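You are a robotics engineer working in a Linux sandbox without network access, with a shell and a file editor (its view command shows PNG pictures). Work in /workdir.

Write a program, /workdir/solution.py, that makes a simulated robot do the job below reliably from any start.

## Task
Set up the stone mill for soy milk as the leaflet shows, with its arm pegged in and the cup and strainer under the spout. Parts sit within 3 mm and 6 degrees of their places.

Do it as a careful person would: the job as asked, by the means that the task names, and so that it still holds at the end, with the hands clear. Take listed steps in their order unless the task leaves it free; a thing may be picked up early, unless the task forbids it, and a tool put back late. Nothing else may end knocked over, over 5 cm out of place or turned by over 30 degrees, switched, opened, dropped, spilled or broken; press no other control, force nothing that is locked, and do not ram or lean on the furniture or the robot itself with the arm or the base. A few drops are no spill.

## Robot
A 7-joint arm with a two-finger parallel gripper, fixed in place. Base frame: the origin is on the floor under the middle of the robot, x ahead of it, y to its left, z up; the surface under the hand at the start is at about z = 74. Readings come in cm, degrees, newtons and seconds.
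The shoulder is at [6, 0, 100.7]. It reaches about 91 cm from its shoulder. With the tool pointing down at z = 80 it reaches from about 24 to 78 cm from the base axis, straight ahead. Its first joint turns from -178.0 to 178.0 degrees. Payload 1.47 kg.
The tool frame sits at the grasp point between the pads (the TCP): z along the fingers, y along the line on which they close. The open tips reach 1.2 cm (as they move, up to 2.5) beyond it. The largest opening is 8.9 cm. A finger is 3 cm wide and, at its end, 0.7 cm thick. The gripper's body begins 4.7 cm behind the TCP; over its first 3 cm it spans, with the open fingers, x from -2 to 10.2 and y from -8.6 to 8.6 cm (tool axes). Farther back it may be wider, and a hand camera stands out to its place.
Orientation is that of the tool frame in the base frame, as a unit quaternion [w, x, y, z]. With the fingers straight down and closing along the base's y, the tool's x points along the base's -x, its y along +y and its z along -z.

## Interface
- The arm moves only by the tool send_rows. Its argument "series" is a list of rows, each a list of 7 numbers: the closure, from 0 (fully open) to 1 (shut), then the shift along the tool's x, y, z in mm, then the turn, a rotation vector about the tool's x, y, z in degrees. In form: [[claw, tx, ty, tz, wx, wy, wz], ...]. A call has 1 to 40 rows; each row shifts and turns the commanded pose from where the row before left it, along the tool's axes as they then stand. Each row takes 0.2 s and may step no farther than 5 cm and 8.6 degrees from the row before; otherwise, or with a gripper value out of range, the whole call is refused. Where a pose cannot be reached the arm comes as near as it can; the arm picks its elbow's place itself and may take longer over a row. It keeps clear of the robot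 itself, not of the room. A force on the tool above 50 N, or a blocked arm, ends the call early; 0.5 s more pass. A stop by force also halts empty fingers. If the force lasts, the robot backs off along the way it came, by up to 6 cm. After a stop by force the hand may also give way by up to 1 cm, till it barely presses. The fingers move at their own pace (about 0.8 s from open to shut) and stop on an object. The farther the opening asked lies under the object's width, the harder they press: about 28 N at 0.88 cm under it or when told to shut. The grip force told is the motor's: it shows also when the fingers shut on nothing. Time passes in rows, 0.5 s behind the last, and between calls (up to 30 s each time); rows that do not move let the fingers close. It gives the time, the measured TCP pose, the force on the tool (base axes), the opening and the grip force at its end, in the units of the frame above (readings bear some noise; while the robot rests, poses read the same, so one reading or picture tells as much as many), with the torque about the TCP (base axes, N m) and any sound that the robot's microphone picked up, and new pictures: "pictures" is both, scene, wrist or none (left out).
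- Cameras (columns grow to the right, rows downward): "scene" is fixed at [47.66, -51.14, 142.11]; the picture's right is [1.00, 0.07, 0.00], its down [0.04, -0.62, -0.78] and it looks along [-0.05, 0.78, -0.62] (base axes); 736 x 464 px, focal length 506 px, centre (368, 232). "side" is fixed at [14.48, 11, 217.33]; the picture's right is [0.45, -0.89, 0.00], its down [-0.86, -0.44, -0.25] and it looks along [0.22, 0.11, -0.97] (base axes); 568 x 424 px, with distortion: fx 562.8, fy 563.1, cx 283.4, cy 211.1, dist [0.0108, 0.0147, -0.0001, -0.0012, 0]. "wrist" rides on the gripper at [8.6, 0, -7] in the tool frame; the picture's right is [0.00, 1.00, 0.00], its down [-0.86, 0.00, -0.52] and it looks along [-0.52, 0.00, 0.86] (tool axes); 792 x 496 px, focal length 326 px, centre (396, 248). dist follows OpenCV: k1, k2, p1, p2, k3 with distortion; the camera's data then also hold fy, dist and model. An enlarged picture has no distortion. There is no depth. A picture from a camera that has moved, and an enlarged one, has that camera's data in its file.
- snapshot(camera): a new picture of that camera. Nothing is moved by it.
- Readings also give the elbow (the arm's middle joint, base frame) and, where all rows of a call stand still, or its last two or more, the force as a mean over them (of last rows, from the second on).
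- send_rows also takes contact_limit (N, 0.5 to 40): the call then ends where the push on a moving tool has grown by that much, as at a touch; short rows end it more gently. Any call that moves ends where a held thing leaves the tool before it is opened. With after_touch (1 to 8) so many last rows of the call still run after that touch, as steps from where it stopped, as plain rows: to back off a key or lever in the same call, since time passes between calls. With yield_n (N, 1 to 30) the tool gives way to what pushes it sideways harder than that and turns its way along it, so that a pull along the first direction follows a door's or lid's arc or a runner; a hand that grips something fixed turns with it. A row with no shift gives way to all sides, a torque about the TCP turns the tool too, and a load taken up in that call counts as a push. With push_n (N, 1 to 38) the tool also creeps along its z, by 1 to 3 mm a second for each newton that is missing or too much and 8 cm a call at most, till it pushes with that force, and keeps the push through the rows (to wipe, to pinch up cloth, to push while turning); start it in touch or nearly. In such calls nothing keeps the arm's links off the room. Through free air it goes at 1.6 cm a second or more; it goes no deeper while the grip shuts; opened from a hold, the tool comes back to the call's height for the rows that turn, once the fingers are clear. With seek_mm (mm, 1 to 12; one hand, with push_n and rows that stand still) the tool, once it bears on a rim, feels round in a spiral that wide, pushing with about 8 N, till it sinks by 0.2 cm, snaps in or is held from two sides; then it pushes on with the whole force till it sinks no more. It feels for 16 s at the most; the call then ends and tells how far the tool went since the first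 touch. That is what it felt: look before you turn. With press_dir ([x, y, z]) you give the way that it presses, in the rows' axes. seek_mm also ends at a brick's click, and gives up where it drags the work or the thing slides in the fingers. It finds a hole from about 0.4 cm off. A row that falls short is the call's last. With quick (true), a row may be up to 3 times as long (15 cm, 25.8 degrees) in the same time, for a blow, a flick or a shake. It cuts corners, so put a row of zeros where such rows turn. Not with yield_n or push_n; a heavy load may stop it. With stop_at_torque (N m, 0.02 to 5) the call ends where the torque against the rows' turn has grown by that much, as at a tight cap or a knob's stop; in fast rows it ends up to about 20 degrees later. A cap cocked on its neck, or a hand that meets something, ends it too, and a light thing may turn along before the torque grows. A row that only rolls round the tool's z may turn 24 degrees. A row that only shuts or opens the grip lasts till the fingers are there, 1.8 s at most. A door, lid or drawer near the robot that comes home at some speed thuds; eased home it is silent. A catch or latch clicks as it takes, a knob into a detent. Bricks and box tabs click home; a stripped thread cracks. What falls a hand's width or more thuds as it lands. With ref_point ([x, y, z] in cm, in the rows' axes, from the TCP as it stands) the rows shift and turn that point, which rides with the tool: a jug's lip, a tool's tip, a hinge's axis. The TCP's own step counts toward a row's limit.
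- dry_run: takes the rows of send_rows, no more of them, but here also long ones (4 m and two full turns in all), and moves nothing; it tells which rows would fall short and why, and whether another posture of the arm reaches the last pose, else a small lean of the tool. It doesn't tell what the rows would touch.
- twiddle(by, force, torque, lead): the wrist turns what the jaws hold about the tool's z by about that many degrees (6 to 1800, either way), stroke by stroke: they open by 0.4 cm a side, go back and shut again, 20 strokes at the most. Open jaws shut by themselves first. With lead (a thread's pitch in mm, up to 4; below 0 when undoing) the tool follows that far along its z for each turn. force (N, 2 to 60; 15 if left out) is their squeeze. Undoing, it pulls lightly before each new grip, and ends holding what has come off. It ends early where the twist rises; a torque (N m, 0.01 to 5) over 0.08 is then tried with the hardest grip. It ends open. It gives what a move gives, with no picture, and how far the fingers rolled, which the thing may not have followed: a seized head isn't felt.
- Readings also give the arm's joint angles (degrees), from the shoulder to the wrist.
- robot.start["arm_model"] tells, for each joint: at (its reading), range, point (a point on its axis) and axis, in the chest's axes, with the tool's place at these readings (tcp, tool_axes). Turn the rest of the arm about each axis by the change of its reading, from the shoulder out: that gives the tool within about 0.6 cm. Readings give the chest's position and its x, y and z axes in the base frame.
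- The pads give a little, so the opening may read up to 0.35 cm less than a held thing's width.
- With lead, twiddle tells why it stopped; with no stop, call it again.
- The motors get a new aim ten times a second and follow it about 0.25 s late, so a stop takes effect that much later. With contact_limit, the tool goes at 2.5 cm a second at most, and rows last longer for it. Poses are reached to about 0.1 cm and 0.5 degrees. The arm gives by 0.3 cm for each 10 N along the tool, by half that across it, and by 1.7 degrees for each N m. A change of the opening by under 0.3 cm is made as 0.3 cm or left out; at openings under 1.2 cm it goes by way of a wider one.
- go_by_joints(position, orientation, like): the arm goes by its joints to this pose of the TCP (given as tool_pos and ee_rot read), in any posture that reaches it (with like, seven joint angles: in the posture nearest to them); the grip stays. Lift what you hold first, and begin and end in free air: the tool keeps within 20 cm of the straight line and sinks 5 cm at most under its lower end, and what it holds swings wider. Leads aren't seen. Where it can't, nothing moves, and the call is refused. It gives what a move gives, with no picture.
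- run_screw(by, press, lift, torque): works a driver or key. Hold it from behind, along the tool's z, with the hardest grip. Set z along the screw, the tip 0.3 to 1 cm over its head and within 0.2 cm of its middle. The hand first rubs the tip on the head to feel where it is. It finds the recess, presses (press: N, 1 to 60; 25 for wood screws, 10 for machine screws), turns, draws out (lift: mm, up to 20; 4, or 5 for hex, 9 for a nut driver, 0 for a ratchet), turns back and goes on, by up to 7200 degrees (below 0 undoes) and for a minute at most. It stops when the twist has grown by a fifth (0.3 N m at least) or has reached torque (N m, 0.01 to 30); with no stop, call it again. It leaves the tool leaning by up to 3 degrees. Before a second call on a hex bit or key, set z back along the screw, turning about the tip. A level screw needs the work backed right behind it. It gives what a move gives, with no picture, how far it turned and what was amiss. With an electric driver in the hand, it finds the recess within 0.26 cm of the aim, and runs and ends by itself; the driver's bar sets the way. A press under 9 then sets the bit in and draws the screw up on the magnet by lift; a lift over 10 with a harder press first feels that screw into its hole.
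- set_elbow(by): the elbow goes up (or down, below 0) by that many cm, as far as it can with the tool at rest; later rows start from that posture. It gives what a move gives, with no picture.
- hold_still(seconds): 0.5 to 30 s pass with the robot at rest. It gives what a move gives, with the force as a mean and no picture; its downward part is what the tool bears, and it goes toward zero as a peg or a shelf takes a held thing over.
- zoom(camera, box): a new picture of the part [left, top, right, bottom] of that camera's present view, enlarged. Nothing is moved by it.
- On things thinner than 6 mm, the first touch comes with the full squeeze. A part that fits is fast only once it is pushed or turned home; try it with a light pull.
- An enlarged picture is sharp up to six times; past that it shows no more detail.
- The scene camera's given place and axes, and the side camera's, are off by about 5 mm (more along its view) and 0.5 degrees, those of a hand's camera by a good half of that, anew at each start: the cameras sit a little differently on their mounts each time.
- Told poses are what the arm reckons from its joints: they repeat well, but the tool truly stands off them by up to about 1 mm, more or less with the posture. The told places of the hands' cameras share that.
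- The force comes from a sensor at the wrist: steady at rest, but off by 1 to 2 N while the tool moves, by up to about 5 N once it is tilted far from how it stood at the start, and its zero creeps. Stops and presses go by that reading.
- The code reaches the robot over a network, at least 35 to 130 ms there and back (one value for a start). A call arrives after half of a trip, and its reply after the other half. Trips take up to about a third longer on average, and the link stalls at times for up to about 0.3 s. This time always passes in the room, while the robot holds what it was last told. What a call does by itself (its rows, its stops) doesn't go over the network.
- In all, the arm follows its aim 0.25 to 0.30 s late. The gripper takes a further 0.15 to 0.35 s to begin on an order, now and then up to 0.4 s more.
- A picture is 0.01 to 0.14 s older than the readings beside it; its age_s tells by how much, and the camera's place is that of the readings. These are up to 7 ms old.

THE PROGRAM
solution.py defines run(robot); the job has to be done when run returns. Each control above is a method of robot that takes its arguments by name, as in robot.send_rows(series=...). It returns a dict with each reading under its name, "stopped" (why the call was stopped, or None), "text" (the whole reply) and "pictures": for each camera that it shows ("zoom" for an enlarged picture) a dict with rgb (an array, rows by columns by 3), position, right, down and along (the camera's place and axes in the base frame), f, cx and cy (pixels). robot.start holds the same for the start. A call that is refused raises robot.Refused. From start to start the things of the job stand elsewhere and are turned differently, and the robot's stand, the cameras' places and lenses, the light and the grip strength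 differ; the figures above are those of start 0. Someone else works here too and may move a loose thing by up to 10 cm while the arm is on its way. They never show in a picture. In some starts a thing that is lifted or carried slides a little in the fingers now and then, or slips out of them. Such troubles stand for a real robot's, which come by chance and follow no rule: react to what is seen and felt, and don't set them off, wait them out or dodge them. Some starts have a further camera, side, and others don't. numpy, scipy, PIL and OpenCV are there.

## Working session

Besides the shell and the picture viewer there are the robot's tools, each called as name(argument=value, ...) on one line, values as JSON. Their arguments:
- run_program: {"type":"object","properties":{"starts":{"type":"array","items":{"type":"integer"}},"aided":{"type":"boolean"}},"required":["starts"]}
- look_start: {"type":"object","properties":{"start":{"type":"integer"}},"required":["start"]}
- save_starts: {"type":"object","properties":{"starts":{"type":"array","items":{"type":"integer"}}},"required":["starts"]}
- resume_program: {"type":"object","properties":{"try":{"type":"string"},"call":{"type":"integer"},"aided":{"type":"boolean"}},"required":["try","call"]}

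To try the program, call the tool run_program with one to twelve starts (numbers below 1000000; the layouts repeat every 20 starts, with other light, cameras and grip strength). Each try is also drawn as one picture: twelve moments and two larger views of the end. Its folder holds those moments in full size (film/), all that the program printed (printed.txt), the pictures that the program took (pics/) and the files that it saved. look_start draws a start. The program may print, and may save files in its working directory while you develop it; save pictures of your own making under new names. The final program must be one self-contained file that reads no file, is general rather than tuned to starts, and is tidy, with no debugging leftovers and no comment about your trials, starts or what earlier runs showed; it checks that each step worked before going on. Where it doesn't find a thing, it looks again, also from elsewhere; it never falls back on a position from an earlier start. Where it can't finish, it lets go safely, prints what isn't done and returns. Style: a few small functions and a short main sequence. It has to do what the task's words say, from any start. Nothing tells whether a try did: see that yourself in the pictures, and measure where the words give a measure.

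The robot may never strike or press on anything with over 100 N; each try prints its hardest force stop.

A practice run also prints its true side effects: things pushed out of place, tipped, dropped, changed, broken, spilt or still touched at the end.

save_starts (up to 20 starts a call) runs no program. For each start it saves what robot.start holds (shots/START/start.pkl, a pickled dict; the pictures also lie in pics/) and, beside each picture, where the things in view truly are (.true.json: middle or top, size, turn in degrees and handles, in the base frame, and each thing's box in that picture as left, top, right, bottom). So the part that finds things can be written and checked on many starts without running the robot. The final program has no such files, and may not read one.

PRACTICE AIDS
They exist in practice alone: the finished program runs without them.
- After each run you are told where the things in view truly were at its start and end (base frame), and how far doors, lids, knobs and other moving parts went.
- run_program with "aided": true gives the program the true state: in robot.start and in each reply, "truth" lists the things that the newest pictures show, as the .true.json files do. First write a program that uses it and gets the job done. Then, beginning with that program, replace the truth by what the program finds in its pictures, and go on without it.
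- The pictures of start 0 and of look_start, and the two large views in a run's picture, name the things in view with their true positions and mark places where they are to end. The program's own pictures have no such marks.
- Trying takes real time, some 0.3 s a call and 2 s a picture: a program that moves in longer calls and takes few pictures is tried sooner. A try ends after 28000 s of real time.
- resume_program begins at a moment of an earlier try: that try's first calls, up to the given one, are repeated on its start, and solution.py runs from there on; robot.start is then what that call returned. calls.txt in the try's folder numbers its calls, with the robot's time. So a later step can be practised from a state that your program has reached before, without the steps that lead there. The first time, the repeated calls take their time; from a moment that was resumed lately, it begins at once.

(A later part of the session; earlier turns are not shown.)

```bash
cd /workdir && ls && cat src/a_geometry.py src/b_models.py src/d_arm.py dev/collect_main.py
```

```text
dev
pics
runs
shots
solution.py
src
start0
summ.py
"""Sets up the stone mill as its leaflet shows. Lengths are in cm, poses are 4 x 4 matrices."""
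import cv2
import numpy as np
from scipy.spatial.transform import Rotation

X, Y, Z = np.eye(3)


# ---------------------------------------------------------------- geometry

def unit(v):
    v = np.asarray(v, float)
    return v / (np.linalg.norm(v, axis=-1, keepdims=True) + 1e-12)


def pose(position=(0, 0, 0), rotation=np.eye(3)):
    T = np.eye(4)
    T[:3, :3], T[:3, 3] = rotation, position
    return T


def shift(x=0.0, y=0.0, z=0.0):
    return pose((x, y, z))


def turn(axis, degrees):
    return pose(rotation=Rotation.from_rotvec(unit(axis) * np.radians(degrees)).as_matrix())


def inverse(T):
    return pose(-T[:3, :3].T @ T[:3, 3], T[:3, :3].T)


def apply(T, points):
    return np.asarray(points, float) @ T[:3, :3].T + T[:3, 3]


def small_move(step):
    return pose(step[:3], Rotation.from_rotvec(step[3:]).as_matrix())


def as_step(T):
    return np.r_[T[:3, 3], Rotation.from_matrix(T[:3, :3]).as_rotvec()]


def angle(a, b):
    return np.degrees(np.arccos(np.clip(unit(a) @ unit(b), -1, 1)))


def align(a, b):
    """The least turn that takes direction a to direction b."""
    axis = np.cross(a, b)
    if np.linalg.norm(axis) < 1e-9:
        axis = np.cross(a, (0.3, 0.5, 0.8))
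    return turn(axis, angle(a, b))


def spread(a, b, step):
    """Evenly spaced points between a and b, ends left out."""
    a, b = np.asarray(a, float), np.asarray(b, float)
    n = max(1, round(np.linalg.norm(b - a) / step))
    return a + np.multiply.outer((np.arange(n) + 0.5) / n, b - a)


def line(a, b, step):
    """Points of a straight edge, each with its tangent."""
    points = spread(a, b, step)
    return np.c_[points, np.tile(unit(np.subtract(b, a)), (len(points), 1))]


def circle(radius, z, step, x=0.0, y=0.0):
    """Points of a level round edge, each with its tangent."""
    t = spread([0], [2 * np.pi], min(step / radius, 0.3))[:, 0]
    c, s = np.cos(t), np.sin(t)
    return np.c_[x + radius * c, y + radius * s, z + 0 * t, -s, c, 0 * t]


def moved(T, samples):
    """Moves points that each carry a direction."""
    return np.c_[apply(T, samples[:, :3]), samples[:, 3:] @ T[:3, :3].T]


def polygon_distance(corners, points, sides):
    """Signed distance of 2D points from an anticlockwise polygon, measured to the given sides."""
    along = np.roll(corners, -1, 0) - corners
    dx, dy = points[:, :1] - corners[:, 0], points[:, 1:] - corners[:, 1]
    t = np.clip((dx * along[:, 0] + dy * along[:, 1]) / (along ** 2).sum(1), 0, 1)
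    gap = np.sqrt(((dx - t * along[:, 0]) ** 2 + (dy - t * along[:, 1]) ** 2)[:, sides].min(1))
    crossings = ((dy >= 0) != (dy >= along[:, 1])) & ((dx * along[:, 1] < dy * along[:, 0]) == (along[:, 1] > 0))
    return np.where(crossings.sum(1) % 2, -gap, gap)


class Lathe:
    """A solid of revolution about z, from its anticlockwise (radius, height) outline.

    With gap, a slot of that half width is cut out of it along +x."""

    def __init__(self, outline, colour, frame=np.eye(4), gap=None):
        self.corners, self.colour, self.frame, self.gap = np.array(outline, float), colour, frame, gap
        ends = np.roll(self.corners, -1, 0)
        self.real = self.corners[:, 0] + ends[:, 0] > 0
        self.sides = list(zip(self.corners[self.real], ends[self.real]))

    def distance(self, points):
        p = apply(inverse(self.frame), points)
        whole = polygon_distance(self.corners, np.c_[np.hypot(p[:, 0], p[:, 1]), p[:, 2]], self.real)
        return np.maximum(whole, self.in_gap(p)) if self.gap else whole

    def in_gap(self, p):
        return np.minimum(self.gap - abs(p[:, 1]), p[:, 0])

    def placed(self, samples):
        samples = np.vstack(samples)
        return moved(self.frame, samples[self.in_gap(samples) < 0] if self.gap else samples)

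    def surface(self, step):
        rings = []
        for a, b in self.sides:
            dr, dz = unit(b - a)
            for r, z in spread(a, b, step):
                ring = circle(r, z, step)
                rings.append(np.c_[ring[:, :3], dz * ring[:, 4], -dz * ring[:, 3], 0 * ring[:, 5] - dr])
        return self.placed(rings)

    def edges(self, step, eye):
        """The sharp rims, and the flanks as they are outlined from the eye."""
        c = self.corners
        bends = (unit(c - np.roll(c, 1, 0)) * unit(np.roll(c, -1, 0) - c)).sum(1)
        found = [circle(r, z, step) for (r, z), bend in zip(c, bends) if r > 0 and bend < 0.9]
        ex, ey, ez = apply(inverse(self.frame), eye)
        for (r0, z0), (r1, z1) in self.sides:
            if z1 - z0 > 0.25:
                cosine = (r0 + (ez - z0) * (r1 - r0) / (z1 - z0)) / (np.hypot(ex, ey) + 1e-9)
                for side in (1, -1) if abs(cosine) < 1 else ():
                    t = np.arctan2(ey, ex) + side * np.arccos(cosine)
                    out = np.array([np.cos(t), np.sin(t), 0])
                    found.append(line(r0 * out + z0 * Z, r1 * out + z1 * Z, step))
        return self.placed(found)


class Prism:
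    """An anticlockwise (x, y) outline drawn out between two heights."""

    def __init__(self, outline, low, high, colour, frame=np.eye(4)):
        self.corners, self.colour, self.frame = np.array(outline, float), colour, frame
        self.low, self.high = low, high
        self.sides = list(zip(self.corners, np.roll(self.corners, -1, 0)))

    def distance(self, points):
        p = apply(inverse(self.frame), points)
        flat = polygon_distance(self.corners, p[:, :2], slice(None))
        tall = np.maximum(self.low - p[:, 2], p[:, 2] - self.high)
        return np.minimum(np.maximum(flat, tall), 0) + np.hypot(np.maximum(flat, 0), np.maximum(tall, 0))

    def surface(self, step):
        found = []
        for a, b in self.sides:
            dx, dy = unit(b - a)
            found += [(*p, z, dy, -dx, 0) for p in spread(a, b, step) for z, in spread([self.low], [self.high], step)]
        low, high = self.corners.min(0), self.corners.max(0)
        grid = np.array([(x, y) for x, in spread(low[:1], high[:1], step) for y, in spread(low[1:], high[1:], step)])
        for p in grid[polygon_distance(self.corners, grid, slice(None)) < 0]:
            found += [(*p, self.low, 0, 0, -1), (*p, self.high, 0, 0, 1)]
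        return moved(self.frame, np.array(found))

    def edges(self, step, eye):
        found = [line((*a, z), (*b, z), step) for a, b in self.sides for z in (self.low, self.high)]
        found += [line((*a, self.low), (*a, self.high), step) for a in self.corners]
        return moved(self.frame, np.vstack(found))


def block(x0, x1, y0, y1, z0, z1, colour=None, frame=np.eye(4)):
    y0, y1 = sorted((y0, y1))
    return Prism([(x0, y0), (x1, y0), (x1, y1), (x0, y1)], z0, z1, colour, frame)


class Shape:
    """A rigid body: solids, and marks (holes, stripes, grooves) that show as edges on them."""

    def __init__(self, solids, marks=(), step=0.25):
        self.solids, self.step = solids, step
        self.marks = np.vstack([np.zeros((0, 6)), *marks])

    def distance(self, points):
        return np.min([solid.distance(points) for solid in self.solids], 0)

    def edges(self, eye):
        return np.vstack([solid.edges(self.step, eye) for solid in self.solids] + [self.marks])

    def hides(self, points, eye):
        """Which points have this body between them and the eye."""
        rays = unit(eye - points)
        gone, hidden = np.full(len(points), 0.07), np.zeros(len(points), bool)
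        live = np.arange(len(points))
        for _ in range(40):
            gap = self.distance(points[live] + gone[live, None] * rays[live])
            hidden[live] = gap < -0.004
            gone[live] += np.maximum(gap, 0.04) + 0.06 * gone[live]
            live = live[~hidden[live] & (gone[live] < 14)]
            if not len(live):
                break
        return hidden


# ---------------------------------------------------------------- the things of the job

TABLE = 74.0
ON_EDGE = turn(X, 90)
MOUNT = pose((8.6, 0, -7), np.array([(0, 1, 0), (-0.8554, 0, -0.518), (-0.518, 0, 0.8554)]).T)


def basin_shape():
    bowl = [(0, 7.7), (8.1, 7.7), (8.5, 8.1), (8.5, 9), (4.7, 9), (4.7, 11.7), (4.6, 11.8), (0.73, 11.8),
            (0.65, 11.72), (0.65, 10.3), (0, 10.3)]
    rim = [(7.4, 9), (8.5, 9), (8.5, 10.3), (8.3, 10.5), (7.6, 10.5), (7.4, 10.3)]
    ring = [(2.6, 1.6), (3.3, 1.6), (3.3, 2.3), (2.8, 2.3)]
    posts = [block(a, b, side * 1.4, side * 2.14, 9, 10.43, "granite")
             for a, b in ((7.21, 8.54), (9.56, 10.39)) for side in (1, -1)]
    return Shape([Lathe(bowl, "granite"), Lathe(rim, "granite", gap=1.4), Lathe(ring, "rosewood", shift(13.8)),
                  block(7.21, 10.39, -2.14, 2.14, 7.7, 9, "granite"), *posts,
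                  block(-8.72, 17.42, -6.97, 6.97, 0, 1.6, "rosewood")], step=0.4)


def stone_shape():
    outline = [(0, 0), (4.5, 0), (4.7, 0.2), (4.7, 3.4), (4.5, 3.6), (2.6, 3.6), (2.6, 4.98), (2.48, 5.1),
               (1.95, 5.1), (1.95, 3.55), (0, 3.55)]
    mouth = [line((4.6, y, 1.39), (4.6, y, 2.78), 0.1) for y in (-0.955, 0.955)]
    for z in 1.39, 2.78:
        rim = circle(4.7, z, 0.1)
        mouth.append(rim[rim[:, 0] > 4.6])
    holes = [circle(0.36, 3.6, 0.08, 3.75), circle(0.445, 3.55, 0.1, -1.13)]
    return Shape([Lathe(outline, "slate")], mouth + holes)


def arm_shape():
    half = [(0, 0.7), (0.3, 0.9), (6, 0.9), (7, 1.3), (9, 1.3), (9.6, 0.7)]
    holes = [circle(r, z, 0.1, x) for x, r in ((1.9, 0.39), (8.2, 0.55)) for z in (-0.655, 0.655)]
    return Shape([Prism([(x, -y) for x, y in half] + half[::-1], -0.655, 0.655, "beech")], holes, 0.15)


def spout_shape():
    wall = [(-2.75, 0), (3.43, 0), (3.43, 1.04), (2.24, 2.45), (-2.75, 2.45)]
    walls = [Prism(wall, low, low + 0.38, "bamboo", ON_EDGE) for low in (-1.29, 0.91)]
    lugs = [block(-0.39, 0.39, side * 1.29, side * 2.04, 0, 1.7, "bamboo") for side in (1, -1)]
    return Shape(walls + lugs + [block(-2.75, 3.43, -0.91, 0.91, 0, 0.35, "bamboo")], step=0.15)


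def turned_shape(outline, colour, step, marks=()):
    return Shape([Lathe(outline, colour)], marks, step)


SHAPES = {
    "basin": basin_shape(),
    "stone": stone_shape(),
    "arm": arm_shape(),
    "spout": spout_shape(),
    "pivot": turned_shape([(0, 0), (0.45, 0), (0.6, 0.15), (0.6, 2.65), (0.45, 2.8), (0, 2.8)], "brass", 0.1),
    "peg": turned_shape([(0, 0), (0.16, 0), (0.3, 0.3), (0.3, 2), (0.62, 2), (0.62, 4.3), (0.45, 4.5), (0, 4.5)],
                        "bamboo", 0.1),
    "handle": turned_shape([(0, 0), (0.35, 0), (0.5, 0.15), (0.5, 1.2), (0.9, 1.2), (1.06, 3.8), (1.1, 6.65),
                            (0.73, 7.3), (0, 7.3)], "red", 0.12),
    "hopper": turned_shape([(1.4, 0), (1.6, 0), (1.83, 0.18), (1.83, 1.9), (2.9, 3.67), (2.9, 4.93), (2.54, 4.93),
                            (2.54, 3.7), (1.4, 1.9)], "beech", 0.2),
    "cup": turned_shape([(0, 0), (2.35, 0), (2.49, 0.15), (2.9, 5.1), (2.82, 5.2), (2.67, 5.2), (2.2, 0.4), (0, 0.4)],
                        "china", 0.2, [circle(2.83, 4.19, 0.2), circle(2.86, 4.58, 0.2)]),
    "strainer": Shape([Lathe([(2.1, 1.72), (2.47, 1.75), (2.9, 2.2), (2.9, 3.4), (2.55, 3.4)], "orange"),
                       Lathe([(0, 0), (1.95, 0), (2.34, 1.75), (2.1, 1.72), (1.85, 0.18), (0, 0.18)], "mesh")],
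                      step=0.2),
}


# ---------------------------------------------------------------- the arm's joints

class Arm:
    """Kinematics for planning; every method takes many postures (in radians) at once."""

    def __init__(self, start):
        model = start["arm_model"]
        chest = pose(start["chest position"], np.transpose(start["chest axes"]))
        self.at = np.radians(model["at"])
        self.low, self.high = np.radians(model["range"]).T
        self.points, self.axes = apply(chest, model["point"]), unit(model["axis"] @ chest[:3, :3].T)
        self.tool = chest @ pose(model["tcp"], Rotation.from_matrix(np.transpose(model["tool_axes"])).as_matrix())
        self.shoulder = self.points[0]

    def chain(self, postures):
        """The joints' points and axes, and the tool's pose."""
        T = np.tile(np.eye(4), (len(postures), 1, 1))
        points, axes = [], []
        for point, axis, change in zip(self.points, self.axes, (postures - self.at).T):
            points.append(T[:, :3, :3] @ point + T[:, :3, 3])
            axes.append(T[:, :3, :3] @ axis)
            joint = np.tile(np.eye(4), (len(postures), 1, 1))
            joint[:, :3, :3] = Rotation.from_rotvec(np.outer(change, axis)).as_matrix()
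            joint[:, :3, 3] = point - joint[:, :3, :3] @ point
            T = T @ joint
        return np.stack(points, 1), np.stack(axes, 1), T @ self.tool

    def solve(self, targets, postures, rounds=30):
        """Postures near the given ones that reach the targets with the elbow up, and how awkward each is."""
        for left in range(rounds, -1, -1):
            points, axes, tool = self.chain(postures)
            miss = np.c_[(targets[:, :3, 3] - tool[:, :3, 3]) / 30,
                         Rotation.from_matrix(targets[:, :3, :3] @ tool[:, :3, :3].transpose(0, 2, 1)).as_rotvec()]
            J = np.concatenate([np.cross(axes, tool[:, None, :3, 3] - points) / 30, axes], 2).transpose(0, 2, 1)
            if left:
                inverted = np.linalg.solve(J @ J.transpose(0, 2, 1) + 1e-3 * np.eye(6), J).transpose(0, 2, 1)
                ease = np.clip(postures, self.low + 0.5, self.high - 0.5) - postures
                ease[:, 2] -= 0.3 * postures[:, 2]
                ease *= 0.5 * (left > 6)
                step = ease + (inverted @ (miss - (J @ ease[..., None])[..., 0])[..., None])[..., 0]
                step /= np.maximum(1, abs(step).max(1, keepdims=True) / 0.5)
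                postures = np.clip(postures + step, self.low + 0.1, self.high - 0.1)
        room = np.minimum(postures - self.low, self.high - postures).min(1)
        agility = np.linalg.svd(J, compute_uv=False)[:, -1]
        awkward = (4 * np.maximum(0.45 - room, 0) + 12 * np.maximum(0.2 - agility, 0) + 0.5 * postures[:, 2] ** 2
                   + 2 * np.maximum(abs(postures[:, 4]) - 1.8, 0))
        return postures, np.where(abs(miss).max(1) < 0.003, awkward, np.inf)

    def reach(self, targets, near):
        """The best posture for each target and its cost, which counts the way from the posture near."""
        wrists = [(twist, bend, roll) for twist, bend in ((0, 1.2), (0, -0.7), (1.5, 1), (-1.5, 1)) for roll in (-1.7, 1.7)]
        headings = np.arctan2(*(targets[:, :2, 3] - self.shoulder[:2]).T[::-1])
        seeds = np.array([(heading, 0.3, 0, 1.8, *wrist) for heading in headings for wrist in wrists])
        found, cost = self.solve(np.repeat(targets, len(wrists), 0), seeds)
        cost = (cost + 0.08 * abs(found - near).sum(1)).reshape(len(targets), -1)
        return found[cost.argmin(1) + len(wrists) * np.arange(len(targets))], cost.min(1)

import pickle, time
def told(r):
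    w,x,y,z=r['ee_rot']; return pose(r['tool_pos'],Rotation.from_quat([x,y,z,w]).as_matrix())
def gaze(target,eye,roll):
    return pose(eye)@align(-Z,np.subtract(target,eye))@turn(Z,roll)@turn(X,180)@turn(X,-14)@inverse(MOUNT)
def run(robot):
    arm=Arm(robot.start); last=[robot.start]; out=[]
    W=robot.start['pictures']['wrist']
    def go(Ts):
        now=np.radians(last[0]['joint angles']); q,a=arm.reach(np.array(Ts),now)
        for k in np.argsort(a)[:3]:
            if not np.isfinite(a[k]): print('no ik'); return False
            T=Ts[k]; x,y,z,w=Rotation.from_matrix(T[:3,:3]).as_quat(); t0=time.time()
            try: last[0]=robot.go_by_joints(position=T[:3,3].tolist(),orientation=[w,x,y,z],like=np.degrees(q[k]).tolist())
            except robot.Refused as e: print('refused',e,np.degrees(now).round(),np.degrees(q[k]).round()); continue
            print(T[:3,3].round(),np.degrees(q[k]).round(),last[0]['joint angles'],round(a[k],2),last[0]['clock'],round(time.time()-t0,1),last[0]['stopped']); return True
    def shot(tag,c=None,r=0):
        if c is None: box=[0,0,792,496]
        else:
            pts=np.array(c)+circle(r,0,3)[:,:3]; p=apply(inverse(told(last[0])@MOUNT),pts); uv=[396,248]+W['f']*p[:,:2]/p[:,2:]
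            box=np.clip(np.r_[uv.min(0),uv.max(0)],0,[792,496,792,496]).tolist()
        z=robot.zoom(camera='wrist',box=box)['pictures']['zoom']
        rd={k:v for k,v in last[0].items() if k not in('pictures','truth')}
        out.append((tag,z,rd))
    sh=arm.shoulder
    h0=np.degrees(np.arctan2(*(np.array(robot.start['tool_pos'][:2])-sh[:2])[::-1]))
    for h in sorted((-25,25,75),reverse=h0>25):
        F=shift(*sh[:2])@turn(Z,h)
        if go([gaze(apply(F,(60,0,75)),apply(F,(50,0,128)),h-90)]): shot('over')
    T={t['name']:np.array(t['centre']) for t in robot.start['truth']}
    L=np.mean([T[n] for n in('brass pivot','top millstone','mill arm','locking peg','mill handle')],0); R=np.mean([T[n] for n in('bean hopper','soy milk cup','pulp strainer','bamboo spout')],0)
    B=T['stone mill basin'].copy(); L[2]=R[2]=75; B[2]=80
    def view(c,off,rolls,shots):
        h=np.degrees(np.arctan2(*(c[:2]-sh[:2])[::-1])); eye=apply(shift(*c)@turn(Z,h),off)
        if go([gaze(c,eye,h-90+r) for r in rolls]):
            for s in shots: shot(*s)
    al=range(-150,151,30)
    seq=[(L,(-7,14,41),(-30,0,30),[('left',L,19)]),(L,(-7,-14,41),(-30,0,30),[('left',L,19)]),(B,(-3,12,34),(80,100),[('basin',B,15),('full',)]),(B,(-3,0,34),(0,),[('basin',B,15),('full',)]),(B,(-3,-12,34),(-80,-100),[('basin',B,15),('full',)]),(R,(-7,14,41),(-30,0,30),[('right',R,19)]),(R,(-7,-14,41),(-30,0,30),[('right',R,19)])]
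    for s in (seq if h0<=25 else seq[::-1]): view(*s)
    pickle.dump((out,robot.start['truth']),open('survey.pkl','wb'))
```

```bash
cd /workdir && cat dev/measure.py && cat summ.py && ls runs runs/* | head -80
```

```text
import sys,glob,pickle,json,os
sys.path.insert(0,'/workdir/dev')
from models import *
from PIL import Image
class V:
    def __init__(s,f):
        z,r=pickle.load(open(f,'rb')); s.rgb=z['rgb']; s.f=z['f']; s.c=np.array([z['cx'],z['cy']])-.5
        s.told=pose(z['position'],Rotation.from_matrix(np.c_[z['right'],z['down'],z['along']]).as_matrix()); s.T=s.told; s.name=f
        s.id=int(f.split('/v')[1][:2]); s.r=r
        s.img=cv2.GaussianBlur(np.log(s.rgb.astype(np.float32)+12),(0,0),.8)
    def proj(s,P):
        c=apply(inverse(s.T),P); return s.c+s.f*c[:,:2]/c[:,2:]
def vis(shape,T,v,extra=None):
    eye=apply(inverse(T),v.T[:3,3]); e=shape.edges(eye); uv=v.proj(apply(T,e[:,:3]))
    ok=(uv>4).all(1)&(uv<np.array(v.rgb.shape[1::-1])-4).all(1)
    ok[ok]=~shape.hides(e[ok,:3],eye)
    if extra: ok&=extra(e)
    return e,ok
def match(v,P,Tn,sig):
    uv=v.proj(P); t=unit(v.proj(P+.01*Tn)-uv); n=np.c_[-t[:,1],t[:,0]]
    s=max(sig*v.f/np.linalg.norm(P.mean(0)-v.T[:3,3]),1.); W=int(2.5*s)+2; k=np.arange(-W,W+1)
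    prof=0
    for o in(-3,-1.5,0,1.5,3):
        q=(uv[:,None]+n[:,None]*k[None,:,None]+o*t[:,None]).astype(np.float32)
        prof=prof+cv2.remap(v.img,q[...,0],q[...,1],cv2.INTER_LINEAR,borderMode=cv2.BORDER_REPLICATE)/5
    g=np.linalg.norm(prof[:,2:]-prof[:,:-2],axis=2)/2; k=k[1:-1]
    pk=np.zeros_like(g); pk[:,1:-1]=np.where((g[:,1:-1]>=g[:,2:])&(g[:,1:-1]>g[:,:-2]),g[:,1:-1],0)
    st=pk**2/(pk**2+.04**2); sc=st*np.exp(-.5*(k/s)**2); j=np.clip(sc.argmax(1),1,len(k)-2); i=np.arange(len(j))
    a,b,c=g[i,j-1],g[i,j],g[i,j+1]; d=k[j]+np.clip(.5*(a-c)/(a-2*b+c-1e-9),-.5,.5)
    return uv+n*d[:,None],n,st[i,j]*(pk[i,j]>.012),s
def overlay(v,items):
    im=(255*(v.rgb/255.)**.7).astype(np.uint8).copy()
    for shape,T,ex in items:
        e,ok=vis(shape,T,v,ex)
        for p in v.proj(apply(T,e[ok,:3])): cv2.circle(im,(int(p[0]*16),int(p[1]*16)),16,(255,0,255),-1,cv2.LINE_AA,4)
    return im
def grid(ims,cols,scale,out):
    while len(ims)%cols: ims.append(ims[0]*0)
    M=np.vstack([np.hstack(ims[i:i+cols]) for i in range(0,len(ims),cols)])
    Image.fromarray(cv2.resize(M,None,fx=scale,fy=scale,interpolation=cv2.INTER_AREA)).save(out)
def basin_mask(d):
    return lambda e:~((e[:,0]>7)&(e[:,0]<8.6)&(abs(e[:,1])<1.3))
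def optimise(bodies,views,cal,per,sigs,free_dims=True,free_cam=True,dsig=.15,verbose=True):
    """bodies: dict name->dict(d,T,views,mask,fixed,kind)"""
    for it,sig in enumerate(sigs):
        idx={};n=0
        def reg(k,m):
            nonlocal n; idx[k]=slice(n,n+m); n+=m
        reg('cal',6)
        for i in per: reg(('v',i),6)
        for b,B in bodies.items(): reg((b,'T'),6); reg((b,'d'),len(B['d']))
        H=np.zeros((n,n)); g=np.zeros(n); stats={}
        for v in views: v.T=v.told@per[v.id]@cal
        for b,B in bodies.items():
            kind=B.get('kind',b); sh=make(kind,B['d']); keys=list(B['d'])
            pert=[make(kind,{**B['d'],k:B['d'][k]+1e-6}) for k in keys] if free_dims and sig<.13 else []
            for v in B['views']:
                e,ok=vis(sh,B['T'],v,B.get('mask'))
                if ok.sum()<5: continue
                E=moved(B['T'],e[ok]); P=E[:,:3]; q,nn,w,s=match(v,P,E[:,3:],sig)
                res=lambda P:((v.proj(P)-q)*nn).sum(1)
                r=res(P); G=np.stack([(res(P+1e-4*a)-r)/1e-4 for a in np.eye(3)],1)
                J=np.zeros((len(r),n)); Rc=v.T[:3,:3]; Rb=B['T'][:3,:3]
                Jc=-np.c_[G@Rc,np.cross(P-v.T[:3,3],G)@Rc]
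                if free_cam: J[:,idx['cal']]=Jc; J[:,idx[('v',v.id)]]=Jc
                J[:,idx[(b,'T')]]=np.c_[G@Rb,np.cross(P-B['T'][:3,3],G)@Rb]
                eye=apply(inverse(B['T']),v.T[:3,3])
                for j,p in enumerate(pert):
                    e2=p.edges(eye)
                    if e2.shape==e.shape: J[:,idx[(b,'d')].start+j]=(((e2-e)[ok,:3]@Rb.T)*G).sum(1)/1e-6
                ww=w/(1+(r/(.7*s))**2)**2/s**2*.1
                H+=J.T@(J*ww[:,None]); g+=J.T@(ww*r); stats.setdefault(b,[]).extend(abs(r[w>.3]))
        def prior(k,val,sd):
            sl=idx[k]; i=np.arange(sl.start,sl.stop); H[i,i]+=1/np.array(sd)**2; g[sl]+=val/np.array(sd)**2
        prior('cal',as_step(cal),[.5]*3+[.01]*3)
        for i in per: prior(('v',i),as_step(per[i]),[.04]*3+[.001]*3)
        for b,B in bodies.items():
            prior((b,'T'),as_step(inverse(B['T0'])@B['T']),B['sd'])
            prior((b,'d'),np.array([B['d'][k]-B['d0'][k] for k in B['d']]),[1e-4 if k in B.get('fixed',()) else dsig for k in B['d']])
        x=-np.linalg.solve(H,g)
        cal=cal@small_move(x[idx['cal']])
        for i in per: per[i]=per[i]@small_move(x[idx[('v',i)]])
        for b,B in bodies.items():
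            B['T']=B['T']@small_move(x[idx[(b,'T')]])
            for k,dx in zip(B['d'],x[idx[(b,'d')]]): B['d'][k]+=dx
    for v in views: v.T=v.told@per[v.id]@cal
    if verbose:
        print('cal',(as_step(cal)*[1,1,1,57.3,57.3,57.3]).round(3))
        for b,B in bodies.items():
            print(b,'med res px',np.round(np.median(stats[b]),2),(as_step(inverse(B['T0'])@B['T'])*[1,1,1,57.3,57.3,57.3]).round(2)); print('   ',' '.join(f'{k}={x:.3f}' for k,x in B['d'].items()))
    return cal
import pickle, json, glob, numpy as np
from PIL import Image
ims=[];ws=[]
for i in range(20):
    s=pickle.load(open(f'shots/{i}/start.pkl','rb'))
    T={}
    for f in glob.glob(f'shots/{i}/pics/*.true.json'):
        for t in json.load(open(f))['things']: T[t['name']]=t
    print(i,s['tool_pos'],s['ee_rot'],s['chest position'],s['joint angles'],{k:(v['rgb'].shape[:2],round(v['f']),np.round(v['position']).tolist()) for k,v in s['pictures'].items()})
    for n,t in T.items(): print('    ',n,t['centre'],t['size'],t['yaw'],t['tilt'],t['foot_top_z'])
    ims.append(Image.fromarray(s['pictures']['scene']['rgb']).resize((640,404)))
    ws.append(Image.fromarray(s['pictures']['wrist']['rgb']).resize((640,404)))
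for nm,L in (('scene',ims),('wrist',ws)):
  for k in range(0,20,9):
    M=Image.new('RGB',(1920,1212))
    for j,im in enumerate(L[k:k+9]): M.paste(im,((j%3)*640,(j//3)*404))
    M.save(f'/tmp/{nm}{k}.png')
runs:
002_start0
003_start6
004_start6
005_start2
006_start2

runs/002_start0:
calls.txt
film
film.png
pics
printed.txt
solution.py

runs/003_start6:
calls.txt
film
film.png
pics
printed.txt
solution.py

runs/004_start6:
calls.txt
film
film.png
pics
printed.txt
solution.py
v00_basin.pkl
v00_basin.png
v00_full.pkl
v00_hole.pkl
v00_hole.png
v00_notch.pkl
v00_notch.png
v00_ring.pkl
v00_ring.png
v01_basin.pkl
v01_basin.png
v01_full.pkl
v01_hole.pkl
v01_hole.png
v01_notch.pkl
v01_notch.png
v01_ring.pkl
v01_ring.png
v02_basin.pkl
v02_basin.png
v02_full.pkl
v02_hole.pkl
v02_hole.png
v02_notch.pkl
v02_notch.png
v02_ring.pkl
v02_ring.png
v03_basin.pkl
v03_basin.png
v03_full.pkl
v03_hole.pkl
v03_hole.png
v03_notch.pkl
v03_notch.png
v03_ring.pkl
v03_ring.png
v04_basin.pkl
v04_basin.png
v04_full.pkl
v04_hole.pkl
v04_hole.png
v04_notch.pkl
v04_notch.png
v04_ring.pkl
v04_ring.png
v05_basin.pkl
v05_basin.png
v05_full.pkl
v05_hole.pkl
v05_hole.png
```

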